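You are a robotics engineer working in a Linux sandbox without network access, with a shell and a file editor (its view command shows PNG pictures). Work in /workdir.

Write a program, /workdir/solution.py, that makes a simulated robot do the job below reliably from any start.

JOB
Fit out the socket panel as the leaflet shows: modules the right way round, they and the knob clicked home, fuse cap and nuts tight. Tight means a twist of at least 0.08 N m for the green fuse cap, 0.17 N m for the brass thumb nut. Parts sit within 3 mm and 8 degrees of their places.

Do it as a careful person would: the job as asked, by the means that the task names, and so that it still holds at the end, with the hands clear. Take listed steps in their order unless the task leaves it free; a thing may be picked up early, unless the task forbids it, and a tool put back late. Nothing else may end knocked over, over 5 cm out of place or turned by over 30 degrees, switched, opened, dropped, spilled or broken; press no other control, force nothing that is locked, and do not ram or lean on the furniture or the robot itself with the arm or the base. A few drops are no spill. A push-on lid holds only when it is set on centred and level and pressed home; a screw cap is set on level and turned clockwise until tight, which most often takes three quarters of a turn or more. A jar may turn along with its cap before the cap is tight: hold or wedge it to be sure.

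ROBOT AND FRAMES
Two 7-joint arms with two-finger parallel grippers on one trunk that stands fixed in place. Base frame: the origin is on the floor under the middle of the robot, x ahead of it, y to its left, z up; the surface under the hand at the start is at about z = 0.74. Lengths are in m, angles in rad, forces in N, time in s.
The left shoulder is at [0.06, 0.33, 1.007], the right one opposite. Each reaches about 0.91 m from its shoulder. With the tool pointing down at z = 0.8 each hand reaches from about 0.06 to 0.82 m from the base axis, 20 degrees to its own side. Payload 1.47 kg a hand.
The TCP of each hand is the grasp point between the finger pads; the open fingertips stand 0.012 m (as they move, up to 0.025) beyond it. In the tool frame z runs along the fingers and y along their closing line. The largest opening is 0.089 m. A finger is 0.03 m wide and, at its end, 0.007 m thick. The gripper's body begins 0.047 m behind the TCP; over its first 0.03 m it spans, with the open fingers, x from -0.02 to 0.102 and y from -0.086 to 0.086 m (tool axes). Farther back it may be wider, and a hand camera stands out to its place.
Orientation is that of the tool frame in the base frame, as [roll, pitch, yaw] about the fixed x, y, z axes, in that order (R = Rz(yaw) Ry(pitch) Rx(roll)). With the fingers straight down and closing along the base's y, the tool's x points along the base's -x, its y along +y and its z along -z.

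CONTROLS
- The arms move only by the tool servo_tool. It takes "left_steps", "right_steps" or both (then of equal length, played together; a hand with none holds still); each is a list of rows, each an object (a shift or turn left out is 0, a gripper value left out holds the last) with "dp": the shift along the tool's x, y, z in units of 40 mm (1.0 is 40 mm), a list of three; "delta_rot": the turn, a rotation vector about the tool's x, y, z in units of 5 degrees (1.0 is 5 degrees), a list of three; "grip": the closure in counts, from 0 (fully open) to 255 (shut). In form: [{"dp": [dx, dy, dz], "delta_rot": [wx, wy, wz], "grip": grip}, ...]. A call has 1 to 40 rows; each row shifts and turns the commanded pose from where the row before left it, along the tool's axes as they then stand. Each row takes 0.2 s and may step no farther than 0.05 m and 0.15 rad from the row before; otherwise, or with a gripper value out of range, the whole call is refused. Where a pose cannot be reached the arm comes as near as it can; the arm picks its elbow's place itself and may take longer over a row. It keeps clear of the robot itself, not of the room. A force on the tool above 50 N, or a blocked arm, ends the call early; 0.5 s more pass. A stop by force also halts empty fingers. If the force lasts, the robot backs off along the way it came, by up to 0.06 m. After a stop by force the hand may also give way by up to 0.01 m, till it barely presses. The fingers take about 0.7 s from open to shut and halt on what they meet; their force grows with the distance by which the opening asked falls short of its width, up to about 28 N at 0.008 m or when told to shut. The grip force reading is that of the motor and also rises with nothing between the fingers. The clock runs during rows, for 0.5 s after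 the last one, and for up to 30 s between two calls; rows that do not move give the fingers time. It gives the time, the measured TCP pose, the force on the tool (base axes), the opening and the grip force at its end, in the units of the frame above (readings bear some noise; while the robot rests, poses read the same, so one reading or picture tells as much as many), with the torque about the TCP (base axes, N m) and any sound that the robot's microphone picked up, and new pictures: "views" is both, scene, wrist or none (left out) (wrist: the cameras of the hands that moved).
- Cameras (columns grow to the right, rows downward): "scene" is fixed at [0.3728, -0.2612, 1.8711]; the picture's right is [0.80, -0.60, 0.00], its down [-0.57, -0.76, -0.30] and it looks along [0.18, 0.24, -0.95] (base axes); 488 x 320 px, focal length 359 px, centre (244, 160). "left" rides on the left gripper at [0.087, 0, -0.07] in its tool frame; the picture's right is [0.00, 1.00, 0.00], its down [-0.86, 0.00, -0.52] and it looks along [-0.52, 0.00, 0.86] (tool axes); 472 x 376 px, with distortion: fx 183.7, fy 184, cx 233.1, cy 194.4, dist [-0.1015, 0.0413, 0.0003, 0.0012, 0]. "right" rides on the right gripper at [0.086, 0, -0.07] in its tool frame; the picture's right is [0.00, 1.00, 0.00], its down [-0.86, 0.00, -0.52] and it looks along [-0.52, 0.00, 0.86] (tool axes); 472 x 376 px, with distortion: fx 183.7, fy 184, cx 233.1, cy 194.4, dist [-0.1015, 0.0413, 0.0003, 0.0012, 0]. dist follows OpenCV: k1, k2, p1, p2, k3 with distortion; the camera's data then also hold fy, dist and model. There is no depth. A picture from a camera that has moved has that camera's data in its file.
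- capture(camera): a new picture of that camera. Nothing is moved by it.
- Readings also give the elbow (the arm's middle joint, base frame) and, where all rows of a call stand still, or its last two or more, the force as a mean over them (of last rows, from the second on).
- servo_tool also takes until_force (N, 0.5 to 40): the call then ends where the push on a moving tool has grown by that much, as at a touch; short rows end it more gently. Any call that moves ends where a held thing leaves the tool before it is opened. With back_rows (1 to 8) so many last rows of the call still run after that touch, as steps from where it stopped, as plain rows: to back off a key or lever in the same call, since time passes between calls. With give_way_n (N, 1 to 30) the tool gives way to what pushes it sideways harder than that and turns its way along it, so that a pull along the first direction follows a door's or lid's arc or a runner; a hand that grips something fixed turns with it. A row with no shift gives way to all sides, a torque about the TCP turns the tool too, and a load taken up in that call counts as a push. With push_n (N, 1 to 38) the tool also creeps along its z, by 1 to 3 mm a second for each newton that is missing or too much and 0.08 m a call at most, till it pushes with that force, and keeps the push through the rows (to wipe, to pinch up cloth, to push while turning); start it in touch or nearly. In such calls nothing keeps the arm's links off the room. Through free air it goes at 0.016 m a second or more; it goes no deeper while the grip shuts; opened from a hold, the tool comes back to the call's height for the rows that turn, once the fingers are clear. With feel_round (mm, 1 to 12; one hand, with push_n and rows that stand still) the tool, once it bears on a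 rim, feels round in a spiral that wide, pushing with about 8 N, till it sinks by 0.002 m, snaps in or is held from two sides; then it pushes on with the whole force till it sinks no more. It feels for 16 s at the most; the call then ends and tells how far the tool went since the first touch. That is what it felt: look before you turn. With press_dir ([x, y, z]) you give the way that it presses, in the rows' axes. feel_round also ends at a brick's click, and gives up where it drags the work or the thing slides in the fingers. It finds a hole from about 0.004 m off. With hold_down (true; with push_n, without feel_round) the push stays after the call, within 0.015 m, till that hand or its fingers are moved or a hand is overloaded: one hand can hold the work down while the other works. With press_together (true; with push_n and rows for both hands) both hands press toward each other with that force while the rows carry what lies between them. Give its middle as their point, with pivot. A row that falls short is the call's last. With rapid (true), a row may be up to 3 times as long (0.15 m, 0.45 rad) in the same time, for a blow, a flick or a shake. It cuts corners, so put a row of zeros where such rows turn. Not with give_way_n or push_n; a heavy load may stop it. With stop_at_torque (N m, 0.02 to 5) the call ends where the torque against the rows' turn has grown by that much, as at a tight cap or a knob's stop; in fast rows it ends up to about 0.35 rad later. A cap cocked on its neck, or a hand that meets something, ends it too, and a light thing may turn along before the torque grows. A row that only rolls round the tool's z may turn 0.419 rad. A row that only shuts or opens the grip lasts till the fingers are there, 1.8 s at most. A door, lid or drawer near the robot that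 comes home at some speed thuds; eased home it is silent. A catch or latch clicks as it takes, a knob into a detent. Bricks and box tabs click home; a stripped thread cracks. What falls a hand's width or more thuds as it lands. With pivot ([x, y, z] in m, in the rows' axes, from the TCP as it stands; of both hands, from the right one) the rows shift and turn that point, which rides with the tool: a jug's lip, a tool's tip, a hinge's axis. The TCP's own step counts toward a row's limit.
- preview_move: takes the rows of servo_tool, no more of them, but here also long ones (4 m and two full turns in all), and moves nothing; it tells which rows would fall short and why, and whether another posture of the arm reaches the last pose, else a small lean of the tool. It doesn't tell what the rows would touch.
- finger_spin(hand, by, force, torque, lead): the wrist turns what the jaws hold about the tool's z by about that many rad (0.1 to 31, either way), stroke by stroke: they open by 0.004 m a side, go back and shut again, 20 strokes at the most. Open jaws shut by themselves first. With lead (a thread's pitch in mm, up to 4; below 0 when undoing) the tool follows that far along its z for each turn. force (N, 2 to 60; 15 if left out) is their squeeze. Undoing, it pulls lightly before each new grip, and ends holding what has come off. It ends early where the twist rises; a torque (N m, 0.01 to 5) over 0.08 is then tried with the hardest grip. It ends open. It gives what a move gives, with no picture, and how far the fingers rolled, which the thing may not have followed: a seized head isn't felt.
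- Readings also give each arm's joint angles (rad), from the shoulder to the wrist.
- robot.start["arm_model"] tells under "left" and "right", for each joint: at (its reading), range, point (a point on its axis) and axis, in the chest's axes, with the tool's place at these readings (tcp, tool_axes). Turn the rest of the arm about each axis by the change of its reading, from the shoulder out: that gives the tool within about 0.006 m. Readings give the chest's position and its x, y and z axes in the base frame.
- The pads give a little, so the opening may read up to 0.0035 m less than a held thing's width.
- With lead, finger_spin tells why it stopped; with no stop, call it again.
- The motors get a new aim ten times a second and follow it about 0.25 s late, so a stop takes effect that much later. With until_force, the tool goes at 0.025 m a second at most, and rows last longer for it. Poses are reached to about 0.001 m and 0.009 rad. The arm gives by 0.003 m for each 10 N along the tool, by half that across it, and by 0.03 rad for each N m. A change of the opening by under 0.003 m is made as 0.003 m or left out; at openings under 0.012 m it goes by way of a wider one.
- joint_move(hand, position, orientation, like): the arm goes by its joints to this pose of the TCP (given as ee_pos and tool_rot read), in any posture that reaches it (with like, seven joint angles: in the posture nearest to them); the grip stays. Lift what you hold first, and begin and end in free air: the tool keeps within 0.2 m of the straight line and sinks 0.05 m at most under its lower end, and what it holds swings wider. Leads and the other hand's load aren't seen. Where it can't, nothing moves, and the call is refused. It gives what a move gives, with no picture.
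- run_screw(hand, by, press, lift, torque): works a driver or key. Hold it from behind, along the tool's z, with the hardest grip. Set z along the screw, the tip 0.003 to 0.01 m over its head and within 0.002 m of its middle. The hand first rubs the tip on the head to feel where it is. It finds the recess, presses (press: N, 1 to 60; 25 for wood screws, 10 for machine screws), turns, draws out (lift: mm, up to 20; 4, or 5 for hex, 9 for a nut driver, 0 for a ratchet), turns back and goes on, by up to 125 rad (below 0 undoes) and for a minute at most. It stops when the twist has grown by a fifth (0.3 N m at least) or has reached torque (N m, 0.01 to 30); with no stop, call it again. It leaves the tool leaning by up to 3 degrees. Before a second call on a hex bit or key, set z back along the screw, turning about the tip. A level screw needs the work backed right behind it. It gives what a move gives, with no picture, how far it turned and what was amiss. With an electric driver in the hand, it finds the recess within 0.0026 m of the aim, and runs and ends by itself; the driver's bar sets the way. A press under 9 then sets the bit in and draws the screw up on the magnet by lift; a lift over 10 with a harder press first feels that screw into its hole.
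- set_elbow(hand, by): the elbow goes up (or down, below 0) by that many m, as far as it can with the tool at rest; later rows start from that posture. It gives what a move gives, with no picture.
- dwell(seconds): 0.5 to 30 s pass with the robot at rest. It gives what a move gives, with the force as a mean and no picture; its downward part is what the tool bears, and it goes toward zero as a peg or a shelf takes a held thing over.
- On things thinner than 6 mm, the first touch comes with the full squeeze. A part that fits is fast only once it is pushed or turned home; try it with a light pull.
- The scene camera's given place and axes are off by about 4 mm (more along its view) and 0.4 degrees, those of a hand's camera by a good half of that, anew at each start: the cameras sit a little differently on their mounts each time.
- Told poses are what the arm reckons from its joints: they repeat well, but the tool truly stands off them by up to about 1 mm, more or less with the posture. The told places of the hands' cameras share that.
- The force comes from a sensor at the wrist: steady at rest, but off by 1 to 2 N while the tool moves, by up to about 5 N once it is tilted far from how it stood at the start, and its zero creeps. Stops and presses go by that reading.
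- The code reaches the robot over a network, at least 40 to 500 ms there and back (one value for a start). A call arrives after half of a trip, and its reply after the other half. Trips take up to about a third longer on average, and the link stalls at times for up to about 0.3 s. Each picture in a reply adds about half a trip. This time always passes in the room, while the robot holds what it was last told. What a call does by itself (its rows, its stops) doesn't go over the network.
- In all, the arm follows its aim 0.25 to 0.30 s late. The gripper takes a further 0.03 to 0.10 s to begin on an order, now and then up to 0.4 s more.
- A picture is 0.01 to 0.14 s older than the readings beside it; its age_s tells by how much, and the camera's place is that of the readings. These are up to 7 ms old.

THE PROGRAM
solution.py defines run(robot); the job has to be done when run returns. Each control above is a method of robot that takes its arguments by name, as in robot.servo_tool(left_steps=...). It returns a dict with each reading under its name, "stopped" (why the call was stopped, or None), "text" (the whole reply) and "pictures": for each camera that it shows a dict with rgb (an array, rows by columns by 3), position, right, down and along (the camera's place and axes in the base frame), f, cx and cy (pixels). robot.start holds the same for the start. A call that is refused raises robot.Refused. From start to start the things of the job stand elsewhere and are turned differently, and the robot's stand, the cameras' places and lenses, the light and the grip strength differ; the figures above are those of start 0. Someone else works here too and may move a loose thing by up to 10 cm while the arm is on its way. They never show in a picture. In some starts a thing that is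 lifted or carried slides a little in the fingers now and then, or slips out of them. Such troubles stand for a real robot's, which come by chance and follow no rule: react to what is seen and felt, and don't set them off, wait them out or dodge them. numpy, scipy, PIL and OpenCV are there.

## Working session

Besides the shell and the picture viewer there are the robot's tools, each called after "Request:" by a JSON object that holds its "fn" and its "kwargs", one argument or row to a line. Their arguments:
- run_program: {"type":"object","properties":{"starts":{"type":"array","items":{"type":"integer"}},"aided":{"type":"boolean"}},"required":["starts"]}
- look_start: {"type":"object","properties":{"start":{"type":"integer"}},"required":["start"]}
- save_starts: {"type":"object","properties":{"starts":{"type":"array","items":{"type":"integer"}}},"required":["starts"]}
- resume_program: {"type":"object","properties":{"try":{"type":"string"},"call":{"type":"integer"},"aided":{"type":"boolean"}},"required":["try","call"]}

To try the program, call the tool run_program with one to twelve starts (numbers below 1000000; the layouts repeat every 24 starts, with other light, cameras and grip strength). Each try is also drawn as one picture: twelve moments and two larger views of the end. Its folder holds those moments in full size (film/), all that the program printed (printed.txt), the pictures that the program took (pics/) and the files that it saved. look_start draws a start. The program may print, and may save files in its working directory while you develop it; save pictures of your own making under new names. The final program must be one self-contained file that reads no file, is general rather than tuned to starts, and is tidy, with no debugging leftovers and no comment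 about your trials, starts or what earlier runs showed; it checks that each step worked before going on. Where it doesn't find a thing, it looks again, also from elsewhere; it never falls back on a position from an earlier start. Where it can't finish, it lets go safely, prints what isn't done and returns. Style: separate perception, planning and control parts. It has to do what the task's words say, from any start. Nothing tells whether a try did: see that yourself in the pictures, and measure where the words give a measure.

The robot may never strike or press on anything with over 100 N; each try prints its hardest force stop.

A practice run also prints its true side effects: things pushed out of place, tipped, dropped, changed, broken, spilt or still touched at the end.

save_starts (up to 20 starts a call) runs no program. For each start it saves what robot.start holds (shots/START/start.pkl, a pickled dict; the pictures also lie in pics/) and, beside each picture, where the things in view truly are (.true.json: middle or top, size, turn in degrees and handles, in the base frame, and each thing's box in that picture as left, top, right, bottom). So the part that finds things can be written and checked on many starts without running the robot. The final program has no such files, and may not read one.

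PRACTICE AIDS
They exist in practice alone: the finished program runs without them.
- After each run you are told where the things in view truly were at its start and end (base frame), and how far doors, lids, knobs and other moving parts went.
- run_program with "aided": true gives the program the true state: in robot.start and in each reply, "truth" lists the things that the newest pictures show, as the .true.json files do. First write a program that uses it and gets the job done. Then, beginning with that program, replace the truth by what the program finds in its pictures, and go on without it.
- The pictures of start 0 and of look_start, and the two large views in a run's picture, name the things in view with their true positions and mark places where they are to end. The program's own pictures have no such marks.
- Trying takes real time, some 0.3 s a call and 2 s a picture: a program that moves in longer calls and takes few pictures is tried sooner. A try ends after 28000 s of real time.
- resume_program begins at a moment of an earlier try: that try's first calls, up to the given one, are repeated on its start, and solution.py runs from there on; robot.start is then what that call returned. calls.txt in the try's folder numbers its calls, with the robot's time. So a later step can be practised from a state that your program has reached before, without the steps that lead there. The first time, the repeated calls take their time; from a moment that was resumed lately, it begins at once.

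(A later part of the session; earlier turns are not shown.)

```bash
cd /workdir; cat src/27_parts.py src/29_bench.py
```

```text
GOOD_MATCH, FAIR_MATCH = 0.32, 0.22


def colour_traits(colours):
    logs = np.log(np.asarray(colours) + 0.03)
    return np.stack([logs[..., 0] - logs[..., 1], logs[..., 2] - logs[..., 1], logs.mean(axis=-1)], axis=-1)


def likeness(kind, colours):
    """How much the colours, from 0 to 1, are those of the kind."""
    own = colour_traits(kind.colour)
    off = colour_traits(colours) - own
    tint = np.linalg.norm(off[..., :2], axis=-1) / (0.06 + 0.25 * np.linalg.norm(own[:2]))
    shade = np.minimum(off[..., 2], 0) / 0.13 if kind.colour == WHITE else off[..., 2] / 0.35
    return np.exp(-0.5 * (tint ** 2 + shade ** 2))


def best_views(point, views, count=3):
    """The views that show the point largest."""
    showing = [view for view in views if view.inside(view.project(point), 12)
               and view.shows(point[None], view.project(point[None]))[0]]
    return sorted(showing, key=lambda view: view.pixel_size(point))[:count]


def sightings(kind, views, grid, floor):
    """The places on the grid, best first, where a patch of the kind's colour and size lies over the floor."""
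    points = grid.at_height(floor + 0.7 * kind.size[2])
    total, weights = np.zeros(grid.shape), np.full(grid.shape, 0.02)
    for view in views:
        pixels = view.project(points)
        weight = (sample(view.open_area(), pixels) > 0.99) * (MM / view.pixel_size(points)) ** 2
        total += weight * likeness(kind, sample(view.colours(), pixels))
        weights += weight
    patches = ndimage.white_tophat(total / weights, size=round(0.07 / grid.cell))
    patches = ndimage.gaussian_filter(patches, kind.size[:2].mean() / 4 / grid.cell)
    peaks = (patches == ndimage.maximum_filter(patches, size=round(0.022 / grid.cell))) & (patches > 0.1)
    return points[peaks][np.argsort(-patches[peaks])]


def resting(kind, R, centre, floor):
    """The pose of a part that is turned by R and rests on the floor, with its middle over centre."""
    p = centre - R @ kind.body.centre
    return Pose(R, (p[0], p[1], floor - (kind.body.corners @ R[2]).min()))


def rests(kind):
    """The turns that give the kind's plain body all its different looks on a level top."""
    steps = np.arange(0, 180, 10) * DEG
    square = abs(kind.size[0] - kind.size[1]) < MM
    standing = [turn(yaw * EZ) for yaw in (steps[:1] if kind.round else steps[:9] if square else steps)]
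    if kind is FUSE_STAND:
        return standing
    return standing + [turn(yaw * EZ) @ turn(np.pi / 2 * EX) for yaw in steps]


def ways_round(kind):
    """The turns about its middle that leave the kind's plain body much the same."""
    if kind in (NUT, FUSE, FUSE_STAND, CAP, KNOB):
        return [np.eye(3)]
    if kind.round:
        return [np.eye(3), turn(np.pi * EX)]
    return [Q for Q in Rotation.create_group("O").as_matrix().round()
            if np.abs(np.abs(Q) @ kind.size - kind.size).max() < 3 * MM]


def colour_match(kind, pose, views):
    """How much, from 0 to 1, the part's upper side has the kind's colour."""
    points = pose(kind.body.centre + (kind.body.points - kind.body.centre) * 0.75)
    points = points[points[:, 2] >= np.percentile(points[:, 2], 70) - 0.1 * MM]
    values = []
    for view in views:
        pixels = view.project(points)
        values.append(likeness(kind, sample(view.colours(), pixels[view.shows(points, pixels)])))
    values = np.concatenate(values)
    return float(values.sum() / (len(values) + 1))


def face_evidence(kind, pose, views):
    """Above 0 where the views show the marks on the part's face, below 0 where they show it without them."""
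    xy = np.mgrid[-20:21, -20:21].reshape(2, -1).T
    xy = xy[(np.abs(xy) <= kind.size[:2] / MM / 2 - 2.5).all(axis=1)]
    pattern = sum(shade * np.clip(0.5 + (size / 2 - np.linalg.norm(xy - (x, y), axis=1)) / 2.5, 0, 1)
                  for x, y, size, shade in kind.marks)
    points = pose(np.c_[xy, np.full(len(xy), kind.face)] * MM)
    middle, evidence = points.mean(axis=0), 0.0
    for view in views:
        facing = unit(view.eye - middle) @ pose.R[:, 2]
        pixels = view.project(points)
        shown = view.shows(points, pixels)
        if facing > 0.3 and shown.mean() > 0.8:
            wanted, seen = pattern[shown], sample(view.colours(), pixels[shown])[:, 1]
            agreement = np.cov(wanted, seen)[0, 1] / wanted.std() / np.hypot(seen.std(), 0.025)
            evidence += (agreement - 0.35) * min(1.0, facing * (1.3 * MM / view.pixel_size(middle)) ** 2)
    return evidence


def outline_misfit(kind, pose, view):
    """By how many pixels one end of a coloured part is blunter or sharper than its shape would show."""
    drawn = view.project(pose(kind.shape.corners))
    spans = [np.arange(low - 3, high + 3, 0.25) for low, high in zip(drawn.min(axis=0), drawn.max(axis=0))]
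    pixels = np.dstack(np.meshgrid(*spans))
    seen = pixels[ndimage.binary_opening(likeness(kind, sample(view.colours(), pixels)) > 0.2, iterations=2)]
    if len(seen) == 0:
        return 0.0
    ways = circle(2000, 0, count=32)[:, :2].T
    gaps = np.fft.rfft((seen @ ways).max(axis=0) - (drawn @ ways).max(axis=0)) / 16
    return float(np.linalg.norm(gaps[3:8:2]))


def settle(kind, pose, views, shape=None):
    shape = shape or kind.shape
    return fit_pose(shape, pose, views, level_spread(2 * MM, 5 * DEG), (2.5, 1.5, 1.2))


def orient(part):
    """Decides from the part's views which way round it is."""
    kind, floor = part.kind, part.pose(part.kind.body.corners)[:, 2].min()
    views = best_views(part.centre, part.views, 8)
    options = []
    for Q in ways_round(kind):
        pose = settle(kind, resting(kind, part.pose.R @ Q, part.centre, floor), views[:3])
        if kind.marks:
            evidence = face_evidence(kind, pose, views) + 0.02 * pose.R[2, 2]
        else:
            evidence = -sum(outline_misfit(kind, pose, view) * (0.8 * MM / view.pixel_size(part.centre)) ** 2
                            for view in views[:3]) / 3
        options.append((evidence, pose))
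    options.sort(key=lambda option: -option[0])
    part.pose = options[0][1]
    lead = options[0][0] - options[1][0] if len(options) > 1 else np.inf
    part.sure = lead > 0.2 and (options[0][0] > 0.2 or not kind.marks)


def part_match(kind, pose, views):
    return edge_match(kind.body, pose, views) * np.sqrt(colour_match(kind, pose, views))


def examine(kind, place, views, floor):
    """The part of this kind that best explains what the views show at the place."""
    near = best_views(place, views)
    if not near:
        return None
    tries = [slide_search(kind.body, resting(kind, R, place, floor), near, 9 * MM, 1.5 * MM) for R in rests(kind)]
    tries.sort(key=lambda t: -t[0])
    poses = [settle(kind, pose, near, kind.body) for _, pose in tries[:4]]
    matches = [part_match(kind, pose, near) for pose in poses]
    return Part(kind, poses[int(np.argmax(matches))], max(matches), views=list(views))


def find_plate(kind, views, floors):
    """The plate of this kind, lying on one of the floors, or None."""
    rough = find_slab(views, lambda c: likeness(kind, c), kind.shape, kind.windows, floors[0] + kind.size[2])
    near = best_views(rough.p + floors[0] * EZ, views, 5)
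    poses = [settle_slab(kind.shape, rough.shifted(floor * EZ).turned(turn(yaw * EZ), rough.p), near)
             for floor in floors for yaw in (0, np.pi)]
    matches = [edge_match(kind.shape, pose, near) for pose in poses]
    return Part(kind, poses[int(np.argmax(matches))], max(matches), True) if max(matches) > 0.33 else None


def find_again(part, view):
    """Fits the part anew, near where it was; tells whether the view shows it there."""
    kind = part.kind
    if kind in PLATES:
        pose = settle_slab(kind.shape, part.pose, [view])
        match = edge_match(kind.shape, pose, [view])
    else:
        turns = (0,) if kind.round and part.upright else (-10, -5, 0, 5, 10)
        tries = [slide_search(kind.shape, part.pose.turned(turn(yaw * DEG * EZ), part.centre), [view], 7 * MM, MM)
                 for yaw in turns]
        pose = settle(kind, max(tries, key=lambda t: t[0])[1], [view])
        match = part_match(kind, pose, [view])
        if kind.round and part.upright:
            pose = Pose(part.pose.R, pose.p)
    there = match > GOOD_MATCH or (match > FAIR_MATCH and kind.marks and face_evidence(kind, pose, [view]) > 0.2)
    if there:
        part.pose, part.match = pose, match
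        part.views.append(view)
    return bool(there)


def find_held(kind, expected, view):
    """The pose of a held part, which may have slid along the pads or turned between them, and its match."""
    axes, middle = view.tool.R, expected(kind.body.centre)
    spread = np.array([2 * MM, 0.4 * MM, 1.2 * MM, 0.4 * DEG, 2 * DEG, 0.4 * DEG])
    tries = []
    for tilt in (0,) if kind in PLATES else (0, -6, 6, -12, 12):
        for slid in (0, 3, 6):
            start = expected.turned(turn(tilt * DEG * axes[:, 1]), middle).shifted(slid * MM * axes[:, 2])
            start = slide_search(kind.shape, start, [view], 4 * MM, MM)[1]
            start = start.shifted(axes[:, 1] * (axes[:, 1] @ (middle - start(kind.body.centre))))
            pose = fit_pose(kind.shape, start, [view], spread, axes=axes)
            match = edge_match(kind.shape, pose, [view])
            tries.append((match - 0.004 * abs(tilt) - 0.01 * slid, match, pose))
    _, match, pose = max(tries, key=lambda t: t[0])
    return pose, match


def clutter_heights(views, known, grid):
    """How high things reach that are neither the bench top nor among the known shapes."""
    masks = []
    for view in views:
        traits = colour_traits(cv2.GaussianBlur(view.colours(), (0, 0), 1))
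        edges = np.sqrt((view.slope_u ** 2 + view.slope_v ** 2).mean(axis=2)) > 5 * view.noise
        mask = np.uint8((np.linalg.norm(traits[..., :2], axis=2) > 0.13) | (traits[..., 2] < -0.8) | edges)
        explained = np.zeros_like(mask)
        for shape, pose in known:
            for solid in shape.solids:
                outline = cv2.convexHull(np.rint(view.project(pose(solid.corners))).astype(np.int32))
                cv2.fillConvexPoly(explained, outline, 1)
        mask[cv2.dilate(explained, np.ones((7, 7), np.uint8)) > 0] = 0
        masks.append(cv2.morphologyEx(mask, cv2.MORPH_CLOSE, np.ones((13, 13), np.uint8)).astype(np.float32))
    heights, step = np.full(grid.shape, TABLE_Z), 12 * MM
    solid = np.ones(grid.shape, bool)
    for level in range(16):
        points = grid.at_height(TABLE_Z + (level + 0.5) * step)[solid]
        seen, covered = np.zeros(len(points)), np.zeros(len(points))
        for view, mask in zip(views, masks):
            pixels = view.project(points)
            shown = (sample(view.open_area(), pixels) > 0.99) * (MM / view.pixel_size(points)) ** 2
            seen += shown
            covered += shown * sample(mask, pixels)
        solid[solid] = (covered >= 0.75 * seen) & ((seen > 0) | (level > 0))
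        heights[solid] += step
        if not solid.any():
            break
    return np.where(solid, 1.05, heights)


# The free part of the bench top, in the panel's frame: a wall bounds it on the right.
BENCH_LOW, BENCH_HIGH = np.array([-0.32, -0.595]), np.array([0.48, 0.6])
MAP = Grid(2 * MM, (0.1, -0.85), (1.15, 0.95))


class Bench:
    """What is known of the bench: the panel with what is fitted to it, the loose parts, and the rest."""

    def __init__(self, panel):
        self.panel = panel
        self.fitted, self.loose, self.fixtures = [], [], []
        far, left, _ = np.moveaxis(panel.inverse()(MAP.at_height(TABLE_Z)), -1, 0)
        self.on_bench = far > BENCH_LOW[0]
        self.leaflet_area = (far > 0.27) & (np.abs(left) < 0.31)
        self.walls = np.where(left < BENCH_LOW[1], 2.0, TABLE_Z)
        self._set_clutter(TABLE_Z + 0.06 + 0.05 * (left > 0.45))

    def _set_clutter(self, heights):
        """The leaflet leans back, so behind its foot the clutter rises as a ramp."""
        behind = np.logical_or.accumulate(self.leaflet_area & (heights > TABLE_Z + MM), axis=0)
        ramp = TABLE_Z + 0.01 + 2.7 * MAP.cell * behind.cumsum(axis=0)
        self.clutter = np.where(behind, ramp, np.where(self.on_bench, heights, TABLE_Z)).astype(np.float32)

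    def assembly(self):
        """The shapes of the panel and of what is fitted to it, with their poses in the panel's frame."""
        return [(PANEL, Pose()), (PANEL_FITTINGS, Pose())] + [(kind.shape, pose) for kind, pose in self.fitted]

    def shapes(self, without=None):
        return ([(shape, self.panel * pose) for shape, pose in self.assembly()] + self.fixtures
                + [(part.kind.shape, part.pose) for part in self.loose if part is not without])

    def heights(self, without=None):
        """The height of all known things over each cell of the map."""
        heights = self.walls.astype(np.float32)
        tops = [pose(solid.corners) for shape, pose in self.shapes(without) for solid in shape.solids]
        for corners in sorted(tops, key=lambda c: c[:, 2].max()):
            cv2.fillConvexPoly(heights, MAP.outline(corners), float(corners[:, 2].max()), shift=4)
        return heights

    def of_kind(self, kind):
        return [part for part in self.loose if part.kind is kind]

    def find_parts(self, wanted, views):
        """Adds what the views show of the wanted parts, which map each kind to its number."""
        grid = Grid(2.5 * MM, self.panel.p[:2] + BENCH_LOW, self.panel.p[:2] + BENCH_HIGH)
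        heights, found = self.heights(), []
        for kind, count in wanted.items():
            if kind in PLATES:
                found.append(find_plate(kind, views, (TABLE_Z + RACK.high[2], TABLE_Z)))
                continue
            places = [place for place in sightings(kind, views, grid, TABLE_Z)
                      if heights[MAP.index(place)] < place[2] and self._may_hold_part(place)]
            found += [examine(kind, place, views, TABLE_Z) for place in places[:10 + 3 * count]]
        for part in sorted((part for part in found if part), key=lambda part: -part.match):
            apart = all(np.linalg.norm(part.centre - other.centre) > 18 * MM for other in self.loose)
            if part.match > FAIR_MATCH and apart and len(self.of_kind(part.kind)) < wanted[part.kind]:
                if part.kind not in PLATES:
                    orient(part)
                if part.match > GOOD_MATCH or (part.sure and part.kind.marks):
                    self.loose.append(part)

    def _may_hold_part(self, place):
        far, left, _ = self.panel.inverse()(place)
        return far < 0.3 or abs(left) > 0.2

    def find_surroundings(self, views):
        """Places the rack under the narrow plate and maps whatever else stands on the bench."""
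        for plate in self.of_kind(NARROW_PLATE):
            self.fixtures.append((RACK, level_pose(*plate.pose.p[:2], TABLE_Z, heading(plate.pose.R[:, 0]))))
        coarse = Grid(4 * MM, MAP.low, MAP.xy[-1, -1] + MM)
        heights = ndimage.grey_opening(clutter_heights(views, self.shapes(), coarse), size=3)
        self._set_clutter(heights[coarse.index(MAP.xy)])

    def locate_panel(self, view, near, radius, hidden_by):
        """The panel's pose as one close view shows it around a point, which is given in the panel's frame."""
        shape = Shape.joined(self.assembly()[:1] + self.assembly()[2:], near, radius)
        return fit_pose(shape, self.panel, [view], level_spread(1.5 * MM, 0.3 * DEG), hidden_by=hidden_by)
```

```bash
cd /workdir; cat src/30_plan.py; cat dev.py; cat dbg.py
```

```text
# ======================================================================================================
# Planning
# ======================================================================================================

SIDES = ("left", "right")
SHOULDERS = {"left": np.array([0.06, 0.33, 1.007]), "right": np.array([0.06, -0.33, 1.007])}
RELAY_COST = 1.0  # the cost of putting a part down and taking it up again; all costs are in this unit
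HOVER = 0.045


def hand_turn(yaw, lean):
    """The tool's axes with its camera on the side yaw and the fingers leaning by lean toward that side."""
    cy, sy, cl, sl = np.cos(yaw), np.sin(yaw), np.cos(lean), np.sin(lean)
    return np.array([[cy * cl, sy, cy * sl], [sy * cl, -cy, sy * sl], [sl, 0, -cl]])


def yaw_of(pose):
    return heading(pose.R[:, 1]) + np.pi / 2


def lean_of(pose):
    return angle_between(pose.R[:, 2], -EZ)


def azimuth(side, point):
    return heading(point - SHOULDERS[side])


def twist(side, pose):
    """About how far the last joint stands from the middle of its range."""
    return wrap(yaw_of(pose) - azimuth(side, pose.p))


def strain(side, pose):
    """Near 0 for a pose that the arm takes with ease, over 1 for one at its limits."""
    offset = pose.p - 0.247 * pose.R[:, 2] - SHOULDERS[side]  # of the wrist
    along = offset @ pose.R[:, 2]
    across = np.sqrt(max(offset @ offset - along ** 2, 0))
    stretch, twisted = np.hypot(along, across - 0.076), abs(twist(side, pose))
    beyond = max(stretch - 0.627, 0.5 * (0.29 - across), 0.3 * (0.25 - offset[0]),
                 0.1 * (twisted - 160 * DEG + 0.5 * lean_of(pose)), 0)
    return (beyond / 0.012) ** 2 + 0.1 * (twisted / np.pi) ** 2 + 0.05 * (stretch / 0.63) ** 6 + max(0.4 - across, 0)


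class Room:
    """The heights that a hand has to keep above while it deals with one part."""

    def __init__(self, bench, without=None):
        known, clutter = bench.heights(without), bench.clutter.copy()
        for part in bench.loose:
            cv2.fillConvexPoly(clutter, MAP.outline(part.centre + (part.corners - part.centre) * 1.8), TABLE_Z, shift=4)
        self.panel = bench.panel
        self.tight = self._widened(np.maximum(known, clutter), 2 * MM)
        self.roomy = self._widened(self.tight, 6 * MM)
        self.wide = self._widened(self.roomy, 6 * MM)

    @staticmethod
    def _widened(heights, by):
        size = 2 * round(by / MAP.cell) + 1
        return cv2.dilate(heights, cv2.getStructuringElement(cv2.MORPH_ELLIPSE, (size, size)))

    @staticmethod
    def depth(heights, points):
        """How far the points reach under the heights; below 0 where they are clear."""
        return float((heights[MAP.index(points)] - points[:, 2]).max())

    def crowding(self, pose, opening, load=None):
        """Near 0 where the hand and the points of its load are well clear, over 1 where they would touch."""
        fingers, body = pose(finger_points(opening)), pose(HAND_BODY)
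        touching = max(self.depth(self.tight, fingers), self.depth(self.roomy, body) + 2 * MM)
        if load is not None:
            touching = max(touching, self.depth(self.tight, pose(load)) - 1.5 * MM)
        near = max(self.depth(self.roomy, fingers), self.depth(self.wide, body) + 10 * MM)
        return 2 * np.sqrt(max(touching, 0) / MM) + 0.3 * np.clip(near / (5 * MM), 0, 1)

    def headroom(self, pose, opening, load=None):
        """How much higher the hand has to be to travel safely."""
        points = np.vstack([finger_points(opening), HAND_BODY] + ([] if load is None else [load]))
        return self.depth(self.roomy, pose(points)) + 0.018

    def free_spots(self):
        """Places on the bench in front of the panel that both arms reach, with their costs, best first."""
        space = ndimage.distance_transform_edt(self.tight < TABLE_Z + MM) * MAP.cell
        spots = [np.array([self.panel.p[0] - back, y, TABLE_Z])
                 for back in (0.13, 0.16, 0.19, 0.22) for y in np.arange(-0.16, 0.161, 0.04)]
        costs = [(max(0.075 - space[MAP.index(spot)], 0) / 0.03) ** 2
                 + np.linalg.norm(spot - (self.panel.p[0] - 0.16, 0, TABLE_Z)) for spot in spots]
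        return sorted(zip(costs, spots), key=lambda entry: entry[0])


def between(side, start, goal, step=0.04, angle=0.13):
    """Poses that lead from start to goal in even steps and keep the last joint within its range."""
    swing = (twist(side, goal) - twist(side, start)) + wrap(azimuth(side, goal.p) - azimuth(side, start.p))
    if abs(swing) > 345 * DEG:
        swing = wrap(swing)
    tilt = turn_vector(turn(-swing * EZ) @ goal.R @ start.R.T)
    count = int(max(np.linalg.norm(goal.p - start.p) / step, np.linalg.norm(tilt + swing * EZ) / angle)) + 1
    return [Pose(turn(t * swing * EZ) @ turn(t * tilt) @ start.R, start.p + t * (goal.p - start.p))
            for t in np.arange(1, count + 1) / count]


def plan_route(side, start, goal, room, opening, load=None):
    """The corners of a way from start to goal: up, across over everything, and down."""
    middle = np.array([0.47, np.clip((start.p[1] + goal.p[1]) / 2, -0.2, 0.2), max(start.p[2], goal.p[2])])

    def level_at_middle(pose):
        return Pose(hand_turn(azimuth(side, middle) + twist(side, pose), 0), middle)

    best = np.inf, None
    for corners in ([], [Pose(start.R, goal.p)], [Pose(goal.R, start.p)],
                    [level_at_middle(start), level_at_middle(goal)]):
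        corners = [start] + corners + [goal]
        poses = [start] + [pose for a, b in zip(corners, corners[1:]) for pose in between(side, a, b, 0.02)]
        needed = np.array([room.headroom(pose, opening, load) for pose in poses])
        lift = np.clip(needed[needed < 0.15].max(initial=0), 0, 0.15)
        cost = (0.01 * len(poses) + 2 * lift + 20 * np.clip(needed - lift, 0, 0.1).sum()
                + 0.3 * max(strain(side, pose.shifted(lift * EZ)) for pose in poses))
        if cost < best[0]:
            best = cost, [corner.shifted(lift * EZ) for corner in corners] + [goal]
    return best[1]


def plan_look(point, direction, distance, camera, room, sides=SIDES):
    """An arm and a pose from which its camera sees the point, as nearly as may be from the direction."""
    options = []
    for yaw in np.arange(24) * 15 * DEG:
        for lean in np.array([-15, 0, 15, 30, 45, 60]) * DEG:
            R = hand_turn(yaw, lean)
            for aim in (-0.35, 0, 0.2):
                sight = R @ camera.R @ unit((0, aim, 1))
                miss = 3 * angle_between(-sight, direction) ** 2 + 0.2 * abs(aim)
                for farther in (1, 1.25, 1.6) if miss < 4 else ():
                    pose = Pose(R, point - sight * distance * farther - R @ camera.p)
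                    options += [(miss + farther + strain(side, pose), side, pose) for side in sides]
    best = np.inf, None, None
    for cost, side, pose in sorted(options, key=lambda option: option[0]):
        if cost >= best[0]:
            break
        cost += 100 * max(room.headroom(pose, FULL_OPENING), 0)
        if cost < best[0]:
            best = cost, side, pose
    return best[1:]


@dataclass(eq=False)
class Grasp:
    """A way to take a part; hold is the tool's pose in the part's frame."""
    side: str
    hold: Pose
    width: float
    opening: float
    cost: float
    askew: bool = False


@dataclass(eq=False)
class Move:
    """A grasp and the pose that the part is to be brought to: in its seat, or else on the bench."""
    grasp: Grasp
    end: Pose
    cost: float
    seats: bool


def pinch(middle, yaw, lean, low, contact, width):
    """The tool's pose with the pads on a part at the height contact and their lowest corner at low."""
    R, slope, depth = hand_turn(yaw, lean), max(np.tan(abs(lean)), 1e-6), contact - low
    cover = min(depth / slope, 30 * MM / np.cos(lean) - depth * slope) - depth * slope
    way = 1 if lean >= 0 else -1
    corner = np.r_[middle[:2] - way * cover / 2 * np.array([np.cos(yaw), np.sin(yaw)]), low]
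    return Pose(R, corner - R @ (-way * 15 * MM, 0, fingertip(width)))


def pinches(part, leans, grip_height, slides, askew):
    """Yields tool poses on the part, each with the width between the pads, a cost and whether it is askew."""
    kind, corners = part.kind, part.pose(part.kind.body.corners)
    foot, top = corners[:, 2].min(), corners[:, 2].max()
    low = foot + grip_height if grip_height else max(foot + 1.5 * MM, top - 20 * MM)
    on_its_side = kind.round and abs(part.pose.R[2, 2]) < 0.5
    contact = part.centre[2] if on_its_side else low + 0.65 * (top - low)
    base = heading(part.pose.R[:, 2] if abs(part.pose.R[2, 2]) < 0.5 else part.pose.R[:, 0])
    for step in range(24):
        yaw, off = base + step * 15 * DEG, min(step % 6, -step % 6) if on_its_side or not kind.round else 0
        width = np.ptp(corners @ hand_turn(yaw, 0)[:, 1])
        if (askew or not off) and width < 0.07:
            for lean in leans:
                for slide in slides:
                    middle = part.centre + slide * hand_turn(yaw, 0)[:, 0]
                    cost = 0.6 * lean ** 2 + 10 * abs(slide) + (0.5 + 0.15 * off if off else 0)
                    yield pinch(middle, yaw, lean, low, contact, width), width, cost, bool(off)


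def rib_pinches(plate):
    """Tool poses on the rib between the two middle windows of the wide plate."""
    for yaw in heading(plate.pose.R[:, 0]) + np.array([0, np.pi]):
        for lean in np.array([0, 10, 20, 30]) * DEG:
            pose = pinch(plate.centre, yaw, lean, plate.pose.p[2] + MM, plate.centre[2] + 2 * MM, 13 * MM)
            yield pose, 13 * MM, 0.6 * lean ** 2, False


def rate_grasps(part, candidates, room, avoid):
    """The candidates as grasps of either arm, best first. avoid lists tool poses that have failed."""
    grasps, back = [], part.pose.inverse()
    for pose, width, cost, askew in candidates:
        strains = {side: max(strain(side, pose), strain(side, pose.shifted(HOVER * EZ))) for side in SIDES}
        if min(strains.values()) > 3:
            continue
        cost += sum(0.6 for other in avoid if np.linalg.norm(other.p - pose.p) < 0.03
                    and np.linalg.norm(turn_vector(other.R.T @ pose.R)) < 20 * DEG)
        closed = room.crowding(pose, width)
        crowding, opening = min((max(closed, room.crowding(pose, width + 2 * gap)) + extra, width + 2 * gap)
                                for gap, extra in ((7 * MM, 0), (4.5 * MM, 0.1), (2.5 * MM, 0.35)))
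        grasps += [Grasp(side, back * pose, width, opening, cost + crowding + strains[side], askew) for side in SIDES]
    return sorted(grasps, key=lambda grasp: grasp.cost)


def plan_seating(part, seat, room, avoid=()):
    """The best move that takes the part straight to its seat, or None."""
    kind, target = part.kind, room.panel * seat.pose
    if part.upright:
        leans = {FUSE: (0, 10, 20, 30, 40), NARROW_PLATE: (0, 8, 15), WIDE_PLATE: (0, 8, 15)}.get(kind, (0,))
        slides = (0, -12, 12) if kind in PLATES else (0,) if kind.round else (0, -5, 5)
        candidates = pinches(part, np.array(leans) * DEG, (seat.grip_height or kind.grip_height) * MM,
                             np.array(slides) * MM, False)
    elif kind is FUSE:
        candidates = pinches(part, [-25 * DEG], 0.8 * MM, (-12 * MM, 12 * MM), False)
    else:
        return None
    ends = [target * level_pose(0, 0, 0, yaw) for yaw in np.arange(24 if kind.round else 1) * 15 * DEG]
    best = None
    for grasp in rate_grasps(part, candidates, room, avoid):
        if best and grasp.cost >= best.cost:
            break
        for end in ends:
            pose = end * grasp.hold
            cost = grasp.cost + max(strain(grasp.side, pose), strain(grasp.side, pose.shifted(HOVER * EZ)))
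            if lean_of(pose) < 70 * DEG and (best is None or cost < best.cost):
                cost += room.crowding(pose, grasp.width + 6 * MM)
                if best is None or cost < best.cost:
                    best = Move(grasp, end, cost, True)
    return best


def turned_up(part, grasp):
    """Whether a quarter turn about the closing line, camera upward, brings the part's top nearer to up."""
    top = part.pose.R[:, 2]
    camera_side = turn(yaw_of(part.pose * grasp.hold) * EZ)[:, 0]
    return top @ camera_side > 0.9 or top[2] < -0.9


def plan_setting_down(kind, grasp, lean, room, spots):
    """Costs and poses, best first, in which the hand can set its part down while it leans by lean."""
    load, options = grasp.hold.inverse()(kind.body.points[::4]), []
    for spot_cost, spot in spots:
        for yaw in heading(room.panel.R[:, 0]) + np.arange(24) * 15 * DEG:
            R = hand_turn(yaw, lean) @ grasp.hold.R.T
            if kind in PLATES and R[:, 0] @ room.panel.R[:, 0] < 0.99:
                continue
            end = resting(kind, R, spot, TABLE_Z)
            pose = end * grasp.hold
            cost = spot_cost + strain(grasp.side, pose)
            if cost < 3:
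                options.append((cost + room.crowding(pose, grasp.width + 10 * MM, load), end))
    return sorted(options, key=lambda option: option[0])


def standing_up_grasps(part, room, avoid=()):
    candidates = pinches(part, np.array([-25, -18]) * DEG, 1.5 * MM, np.array([0, 3, 6, 9]) * MM, False)
    return [grasp for grasp in rate_grasps(part, candidates, room, avoid) if turned_up(part, grasp)
            and (part.pose.R[2, 2] < -0.9 or grasp.hold(finger_points(grasp.width))[:, 2].min() > 3 * MM)]


def cost_to_go(part, seat, room):
    """About what it will cost to bring the part to its seat."""
    move = plan_seating(part, seat, room)
    costs = [move.cost if move else np.inf]
    if not part.upright and part.kind is not FUSE:
        costs += [RELAY_COST + grasp.cost for grasp in standing_up_grasps(part, room)[:1]]
    return min(costs + [5.0])


def plan_move(part, seat, room, avoid=()):
    """The next move for the part: to its seat, or to the bench in front of the panel on the way there."""
    best = plan_seating(part, seat, room, avoid)
    if best and (best.cost < RELAY_COST or (part.kind is FUSE and part.upright)):
        return best
    kind, spots = part.kind, room.free_spots()[:5]
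    if kind in PLATES:
        spots = room.free_spots()[:12]
        candidates = rib_pinches(part) if kind is WIDE_PLATE else pinches(
            part, np.array([15, 25, 35]) * DEG, MM, np.array([0, -20, 20]) * MM, False)
    else:
        candidates = pinches(part, np.arange(0, 51, 10) * DEG, 0, np.array([0, -5, 5]) * MM, True)
    ways = [(grasp, 0) for grasp in rate_grasps(part, candidates, room, avoid)[:3]]
    if not part.upright and kind is not FUSE:
        ways = [(grasp, np.pi / 2) for grasp in standing_up_grasps(part, room, avoid)[:3]] + ways
    for grasp, tip in ways:
        lean = np.arcsin(np.clip((part.pose * grasp.hold).R[2, 0], -1, 1)) + tip
        least = grasp.cost + RELAY_COST + (0 if tip or part.upright else RELAY_COST)
        for cost, end in plan_setting_down(kind, grasp, lean, room, spots)[:20]:
            if best and least + cost > best.cost - 0.45:
                break
            cost += grasp.cost + RELAY_COST + cost_to_go(Part(kind, end), seat, room)
            if best is None or cost < best.cost:
                best = Move(grasp, end, cost, False)
    return best


# ---------------- development hooks ----------------
import time as _time, pickle as _pickle, traceback as _tb, builtins as _bi
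np.set_printoptions(precision=1,suppress=True,linewidth=200)
_L=open('log.txt','w');_S=dict(n=0,clock=0,truth=[],views=0,t0=_time.time(),elbow=9,job=None)
def log(*a): _bi.print('[%d %.0fs]'%(_S['n'],_S['clock']),*a,file=_L,flush=True)
def print(*a): _bi.print('[%d]'%_S['n'],*a);log('PRINT',*a)
def fp(q): return '(%.1f %.1f %.1f tw%.0f ln%.0f)'%(*(q.p*1000),yaw_of(q)/DEG,np.arcsin(np.clip(q.R[2,0],-1,1))/DEG)
def dp(a,b): return 'd%s r%s'%((a.p-b.p)*1000,(turn_vector(a.R@b.R.T)/DEG).round(2).tolist())
class _Robot:
    def __init__(s,r): s._r=r;s.start=r.start;s.Refused=r.Refused
    def __getattr__(s,name):
        def call(**k):
            o=getattr(s._r,name)(**k);_S['n']+=1;_S['clock']=o.get('clock',_S['clock'])
            if o.get('truth'): _S['truth']=o['truth']
            if 'right_elbow' in o and o['right_elbow'][0]>.12: _S['elbow']=min(_S['elbow'],o['right_elbow'][1])
            side=k.get('hand') or k.get('camera') or ('left' if 'left_steps' in k else 'right')
            ex=[l for l in o['text'].split('\n') if l and not l.startswith(('left_','right_','chest','clock','left joints','right joints'))]
            if name!='capture':
                log('   ',name[:5],side[0],len(k.get(side+'_steps',[])),{a:b for a,b in k.items() if 'steps' not in a and a not in('hand','like','orientation','position')} or '','p',np.array(o[side+'_ee_pos'])*1000,'F',np.array(o[side+'_ft_force']),'w%.1f'%(o[side+'_gripper_width']*1000),'q',np.round(np.degrees(o[side+'_joint angles'])).astype(int),ex or '')
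            return o
        return call
def _wrap(owner,name,after=None,before=None):
    f=owner[name] if isinstance(owner,dict) else getattr(owner,name)
    def g(*a,**k):
        c=before(*a,**k) if before else None
        r=f(*a,**k)
        if after: after(r,c,*a,**k)
        return r
    if isinstance(owner,dict): owner[name]=g
    else: setattr(owner,name,g)
def _true(c):
    T=[t for t in _S['truth'] if np.linalg.norm(np.array(t['centre'])-c)<.02]
    if not T: return ''
    t=min(T,key=lambda t:np.linalg.norm(np.array(t['centre'])-c));return 'TRUE-err %s yaw %s tilt %s foot %s'%((c-t['centre'])*1000,t['yaw'],t['tilt'],t['foot_top_z'][0])
def _save(r,c,arm):
    r.id=_S['views'];_S['views']+=1;job=_S['job'];log('  view',r.id,arm.side)
    _pickle.dump(dict(pic=dict(rgb=r.image.astype(np.uint8),position=r.told.p,right=r.told.R[:,0],down=r.told.R[:,1],along=r.told.R[:,2],f=r.focal[0],fy=r.focal[1],cx=r.middle[0]+.5,cy=r.middle[1]+.5,dist=r.dist),p=r.tool.p,R=r.tool.R,w=r.opening,mount=arm.mount,cam=arm.side,truth=_S['truth'],
        panel=job.bench and (job.bench.panel.R,job.bench.panel.p),loose=job.bench and [(p.kind.name,p.pose.R,p.pose.p) for p in job.bench.loose],done=len(job.done)),open('v%03d.pkl'%r.id,'wb'))
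_wrap(Arm,'look',_save)
_wrap(Job,'__init__',lambda r,c,s,robot:_S.update(job=s))
_wrap(Job,'fill',before=lambda s,seat:log('=====',seat,'real %.0f'%(_time.time()-_S['t0'])))
_wrap(Job,'survey',lambda r,c,s:log('SURVEY',s.bench.panel.p*1000,[(a.mount[:3]*1000,a.mount[3:]/DEG) for a in s.arms.values()],len(s.bench.loose),[(p.kind.name,'%.2f'%p.match+('' if p.sure else 'u')+('' if p.upright else 'L'),int(p.centre[0]*100),int(p.centre[1]*100)) for p in s.bench.loose]))
_wrap(Job,'search',lambda r,c,s,kind,near:log('SEARCHED',kind.name,[('%.2f'%p.match,p.centre*1000) for p in s.bench.of_kind(kind)]))
G=globals()
_wrap(G,'plan_move',lambda m,c,part,*a:m and log('PLAN',m.grasp.side,fp(part.pose*m.grasp.hold),'w%.0f/%.0f'%(m.grasp.width*1000,m.grasp.opening*1000),'askew' if m.grasp.askew else '','->',fp(m.end*m.grasp.hold),'SEATS' if m.seats else 'relay','%.2f'%m.cost))
_wrap(G,'find_again',lambda r,c,part,view:log('AGAIN',r,'%.2f'%part.match,dp(part.pose,c),_true(part.pose(part.kind.shape.centre))),lambda part,view:part.pose)
_wrap(G,'orient',lambda r,c,part:_S['job'].bench and part in _S['job'].bench.loose and log('ORIENT',part.sure,part.pose.R[:,2],part.pose.R[:,0]))
_wrap(G,'find_held',lambda r,c,kind,e,view:log('HELD %.2f'%r[1],'tool d',view.tool.R.T@(r[0](kind.body.centre)-e(kind.body.centre))*1000,'r',view.tool.R.T@turn_vector(r[0].R@e.R.T)/DEG,_true(r[0](kind.shape.centre))))
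_wrap(Bench,'locate_panel',lambda r,c,s,view,near,*a:log('PANEL',(r(near)-s.panel(near))*1000,'%.2f'%(turn_vector(r.R@s.panel.R.T)[2]/DEG)))
_wrap(Arm,'trim',lambda r,c,s,goal,*a,**k:log('TRIM',c,'->',dp(s.pose,goal)),lambda s,goal,*a,**k:dp(s.pose,goal))
_wrap(Job,'offer',lambda r,c,s,part,grasp,*a:log('OFFERED',dp(s.arms[grasp.side].pose,r)))
_run=run
def run(robot):
    try: _run(_Robot(robot))
    except Exception: print(_tb.format_exc()[-900:])
    _bi.print('done',len(_S['job'].done),'calls',_S['n'],'views',_S['views'],'clock',_S['clock'],'real %.0f'%(_time.time()-_S['t0']),'elbow y',_S['elbow'])
from sol import *
import pickle
def load(run,k): return pickle.load(open(f'runs/{run}/{k}.pkl','rb'))
def mkview(x,mount=None):
    return View(x['pic'],mount,Pose(x['R'],x['p']) if 'p' in x else None,x.get('w'))
def draw(view,items,s=3,box=None,gain=1.4,flip=False):
    im=cv2.convertScaleAbs(cv2.resize(view.image[...,::-1],None,fx=s,fy=s,interpolation=cv2.INTER_CUBIC),alpha=gain)
    for it in items:
        if len(it)==2: px=edges_in_view(it[0],it[1],view)[1]
        else: px=view.project(it[1](it[0].points))
        for u,v in (px+.5)*s: cv2.circle(im,(int(u),int(v)),1 if s>2.5 else 0,(0,0,255),-1)
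    if box is not None:
        im=cv2.copyMakeBorder(im,600,600,600,600,0);b=(np.array(box)*s).astype(int)+600;w=int((box[2]-box[0])*s+.01);h=int((box[3]-box[1])*s+.01);im=im[b[1]:b[1]+h,b[0]:b[0]+w]
    return np.ascontiguousarray(im[::-1,::-1] if flip else im)
def around(view,p,r): 
    u,v=np.round(view.project(p)).astype(int);return (u-r,v-r,u+r,v+r)
def tile(ims,cols,out='v/a.png'):
    ims=list(ims)
    while len(ims)%cols: ims.append(ims[0]*0)
    cv2.imwrite(out,np.vstack([np.hstack(ims[j:j+cols]) for j in range(0,len(ims),cols)]))
def label(im,t): cv2.putText(im,t,(3,14),0,.5,(0,0,0),3);cv2.putText(im,t,(3,14),0,.5,(0,255,255),1);return im

def startviews(i):
    s=pickle.load(open(f'shots/{i}/start.pkl','rb'));V=[View(s['pictures']['scene'])]
    for k in ('left','right'): V.append(View(s['pictures'][k],None,Pose(Rotation.from_euler('xyz',s[k+'_tool_rot']).as_matrix(),s[k+'_ee_pos']),s[k+'_gripper_width']))
    return V
np.set_printoptions(precision=4,suppress=True,linewidth=200)
```

```bash
cd /workdir; ls runs/009_start0 | head -50; cut -c1-230 runs/009_start0/log.txt | tail -75
```

```text
calls.txt
film
film.png
log.txt
pics
printed.txt
solution.py
v000.pkl
v001.pkl
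v002.pkl
v003.pkl
v004.pkl
v005.pkl
v006.pkl
v007.pkl
v008.pkl
v009.pkl
v010.pkl
v011.pkl
v012.pkl
v013.pkl
v014.pkl
v015.pkl
v016.pkl
v017.pkl
v018.pkl
v019.pkl
v020.pkl
v021.pkl
[69 159s]     servo r 5 {'until_force': 5} p [ 584.9 -394.3  783.1] F [0.5 0.1 0.3] w56.0 q [-41  32  36 113 -28  43 -75] 
[70 160s]     servo r 1  p [ 585.  -394.2  783.1] F [0.5 0.  0.4] w42.0 q [-41  32  37 113 -28  43 -75] 
[71 161s]     servo r 2  p [ 585.2 -394.8  813.5] F [ 0.2 -0.1 -0.2] w42.0 q [-43  29  39 113 -24  47 -77] 
[72 164s]     servo r 11  p [ 595.4 -114.9  829.8] F [ 0.1  0.2 -0.3] w42.0 q [-14  37  43 100 -30  55 -49] 
[73 164s]   view 17 right
[73 164s] HELD 0.64 tool d [-0.5 -0.   0.2] r [0.  1.9 0. ] TRUE-err [-0.6 -0.7 -0.5] yaw -90.0 tilt 0 foot 0.787
[73 164s] PANEL [-0.7 -0.1  0. ] 0.01
[74 166s]     servo r 3  p [ 594.3 -113.2  818.1] F [0.3 0.1 0. ] w42.0 q [-12  38  41  99 -32  55 -47] 
[75 167s]     servo r 2  p [ 596.5 -113.2  816.9] F [-0.1 -0.2 -0.2] w42.0 q [-11  39  41  98 -32  56 -47] 
[76 168s]     servo r 2  p [ 594.4 -113.1  818.1] F [ 0.1  0.2 -0.1] w42.0 q [-11  38  41  99 -32  56 -47] 
[76 168s] TRIM d[-0.9 -0.1  0.8] r[0.31, -0.28, 0.04] -> d[-0.8  0.   0.8] r[-0.09, 0.02, -0.02]
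[77 170s]     servo r 13 {'until_force': 4} p [ 595.5 -113.4  807.5] F [ 1.1 -0.1 -0.2] w42.0 q [-11  39  40  99 -33  54 -47] ["stopped in row 8 (right hand): the force on the tool changed by as much as was asked; the commanded po
[77 170s] OFFERED d[ 0.3 -0.3 10.2] r[-0.21, -0.16, -0.07]
[78 179s]     servo r 5 {'push_n': 10, 'feel_round': 4, 'press_dir': [0.037, -0.0036, 0.9993]} p [ 596.9 -112.8  801.6] F [ 1.  -0.2 -0.5] w42.0 q [ -9  41  39  96 -32  57 -48] ['the right tool went since the first touch: [0.0012,
[79 185s]     servo r 26 {'until_force': 38} p [ 596.4 -113.3  795.3] F [-4.7 -2.4  4.4] w42.0 q [ -9  42  38  97 -32  56 -47] ['heard: snap', "stopped in row 26 (right hand): the force on the tool changed by as much as was asked;
[80 186s]     servo r 1  p [ 596.3 -113.4  795.2] F [0.1 0.  0.2] w48.8 q [ -9  41  38  97 -32  56 -47] 
[81 188s]     servo r 3  p [ 597.7 -113.   839.5] F [ 0.3 -0.2  0. ] w48.8 q [-10  38  41  95 -29  61 -50] 
[81 188s] ===== the charger at -142 mm in the wide row real 153
[81 188s] PLAN right (622.2 -465.6 783.1 tw47 ln0) w42/56  -> (595.9 -171.8 797.1 tw90 ln-0) SEATS 0.05
[82 191s]     servo r 12  p [ 622.6 -465.6  829.2] F [0.1 0.  0.1] w56.0 q [-37  33  28 100 -19  52 -48] 
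[83 191s]   view 18 right
[83 191s] AGAIN True 0.32 d[ 1.1 -0.2 -0. ] r[-0.0, 0.0, 0.26] TRUE-err [-0.6  0.2 -0. ] yaw -134.0 tilt 0 foot 0.74
[84 192s]     servo r 2  p [ 623.4 -465.6  801.4] F [0.1 0.3 0.2] w56.0 q [-36  36  27 100 -21  49 -47] 
[85 193s]     servo r 2  p [ 623.4 -465.9  800.4] F [0.1 0.1 0.4] w56.0 q [-36  36  27 100 -21  49 -47] 
[85 193s] TRIM d[0.  0.2 1.2] r[-0.19, 0.05, -0.27] -> d[ 0.  -0.1  0.2] r[-0.23, 0.01, 0.25]
[86 194s]     servo r 5 {'until_force': 5} p [ 623.7 -466.2  782.7] F [ 0.2 -0.1  0.5] w56.0 q [-36  37  26 100 -21  47 -47] 
[87 196s]     servo r 1  p [ 623.8 -466.3  783. ] F [0.  0.1 0.4] w42.0 q [-36  37  26 100 -21  47 -47] 
[88 197s]     servo r 2  p [ 623.6 -465.9  812.9] F [ 0.4  0.2 -0.4] w42.0 q [-36  34  27 100 -20  50 -48] 
[89 199s]     servo r 11  p [ 602.1 -244.7  851. ] F [ 0.4 -0.3  0.1] w24.8 q [-26  28  40 107 -23  53 -55] ['stopped in row 8 (right hand): the held thing left the tool; the commanded pose is now the measured one']
[89 199s] PRINT Trying again: the right arm was stopped: stopped in row 8 (right hand): the held thing left the tool; the commanded pose is now the measured one.
[90 200s]     servo r 2  p [ 602.4 -244.8  881.1] F [0.3 0.  0. ] w0.0 q [-27  26  41 105 -20  57 -57] 
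[91 204s]     servo r 13  p [ 329.4 -329.7 1000.2] F [ 0.2 -0.1  0.1] w0.0 q [-37 -49  28 146  21  80 -22] 
[92 208s]     servo l 18  p [ 565.  -180.2  881.9] F [0.4 0.  0. ] w88.8 q [ 14  41  31 103 -28  -1   0] 
[93 208s]   view 19 left
[93 208s] SEARCHED charger [('0.30', array([ 609.3, -312.5,  756. ]))]
[93 208s] PLAN right (609.3 -312.5 783.1 tw66 ln-0) w42/56  -> (595.9 -171.8 797.1 tw90 ln0) SEATS 0.05
[94 212s]     servo l 17  p [329.4 330.  998.8] F [-0.5  0.  -0.2] w88.8 q [-14 -43  11 147   8  76  -8] 
[95 215s]     servo r 12  p [ 609.6 -312.6  828.2] F [ 0.2 -0.1  0.3] w56.0 q [-32  30  38 107 -24  50 -48] 
[96 215s]   view 20 right
[96 215s] AGAIN True 0.31 d[ 0.2 -0.1 -0. ] r[0.0, -0.0, 0.26] TRUE-err [-0.5  1.5 -0. ] yaw -114.0 tilt 0 foot 0.74
[97 216s]     servo r 2  p [ 609.2 -312.7  800.3] F [0.2 0.2 0.2] w56.0 q [-31  33  36 108 -26  47 -48] 
[97 216s] TRIM d[-0.3 -0.2  0.1] r[0.08, 0.19, -0.01] -> d[-0.3 -0.2  0.1] r[0.08, 0.19, -0.01]
[98 218s]     servo r 5 {'until_force': 5} p [ 609.1 -312.5  783.6] F [ 0.3 -0.2 -0.1] w56.0 q [-30  35  35 108 -28  46 -47] 
[99 220s]     servo r 1  p [ 609.3 -312.3  783.6] F [-0.1 -0.3  0. ] w42.0 q [-30  35  35 108 -28  46 -47] 
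[100 221s]     servo r 2  p [ 609.7 -312.8  813.7] F [ 0.  -0.1 -0.2] w42.0 q [-31  32  37 107 -25  49 -48] 
[101 223s]     servo r 7  p [ 595.9 -172.1  830.1] F [ 0.1  0.  -0.3] w42.0 q [-21  34  44 105 -29  53 -55] 
[102 223s]   view 21 right
[102 223s] HELD 0.57 tool d [-2.3  0.2  1.6] r [ 0.1  2.1 -0. ] TRUE-err [ 0.1 -1.4 -2.1] yaw -90.0 tilt 0 foot 0.787
[102 223s] PANEL [-0.5  0.1  0. ] -0.00
[103 224s]     servo r 3  p [ 595.3 -168.2  819.3] F [ 0.3 -0.1 -0.2] w42.0 q [-19  35  42 104 -31  53 -52] 
[103 224s] TRIM d[ 0.2 -0.1  0.2] r[0.33, -0.15, -0.06] -> d[ 0.2 -0.1  0.2] r[0.33, -0.15, -0.06]
[104 226s]     servo r 13 {'until_force': 4} p [ 595.4 -169.2  813.4] F [-0.1 -0.8  0.1] w42.0 q [-19  36  42 104 -32  52 -52] ["stopped in row 6 (right hand): the force on the tool changed by as much as was asked; the commanded p
[104 226s] OFFERED d[ 0.3 -1.1 14.3] r[0.21, -0.03, -0.07]
[105 229s]     servo r 5 {'push_n': 10, 'feel_round': 4, 'press_dir': [0.033, -0.0016, 0.9995]} p [ 595.2 -169.6  806.8] F [ 0.6 -0.6  1.1] w42.0 q [-18  36  41 105 -33  51 -52] ['the right tool went since the first touch: [-0.000
[105 229s] PRINT Trying again: the charger at -142 mm in the wide row did not go in.
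[106 230s]     servo r 2  p [ 595.2 -169.8  836.7] F [ 0.3 -0.1 -0.5] w42.0 q [-19  33  43 104 -30  54 -54] 
[106 230s] PRINT Stopping: holding.
[107 233s]     servo r 15  p [ 329.8 -330.5  999.7] F [ 0.  -0.1 -0.2] w42.0 q [-38 -49  28 146  21  80 -23] 
[107 233s] PRINT Not done: the charger at -142 mm in the wide row.
[107 233s] PRINT Not done: the timer at 86 mm in the wide row.
[107 233s] PRINT Not done: the white switch at -142 mm in the narrow row.
[107 233s] PRINT Not done: the white switch at -86 mm in the narrow row.
[107 233s] PRINT Not done: the white switch at -28 mm in the narrow row.
[107 233s] PRINT Not done: the white switch at 28 mm in the narrow row.
[107 233s] PRINT Not done: the pilot light at 86 mm in the narrow row.
[107 233s] PRINT Not done: the red switch at 142 mm in the narrow row.
[107 233s] PRINT Not done: the timer knob at 86 mm in the wide row.
[107 233s] PRINT Not done: the fuse at 142 mm in the wide row.
[107 233s] PRINT Not done: the fuse cap at 142 mm in the wide row.
[107 233s] PRINT Not done: the narrow plate at 0 mm in the narrow row.
[107 233s] PRINT Not done: the wide plate at 0 mm in the wide row.
[107 233s] PRINT Not done: the thumb nut at -190 mm in the narrow row.
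[107 233s] PRINT Not done: the thumb nut at -190 mm in the wide row.
[107 233s] PRINT Not done: the thumb nut at 190 mm in the narrow row.
[107 233s] PRINT Not done: the thumb nut at 190 mm in the wide row.
```

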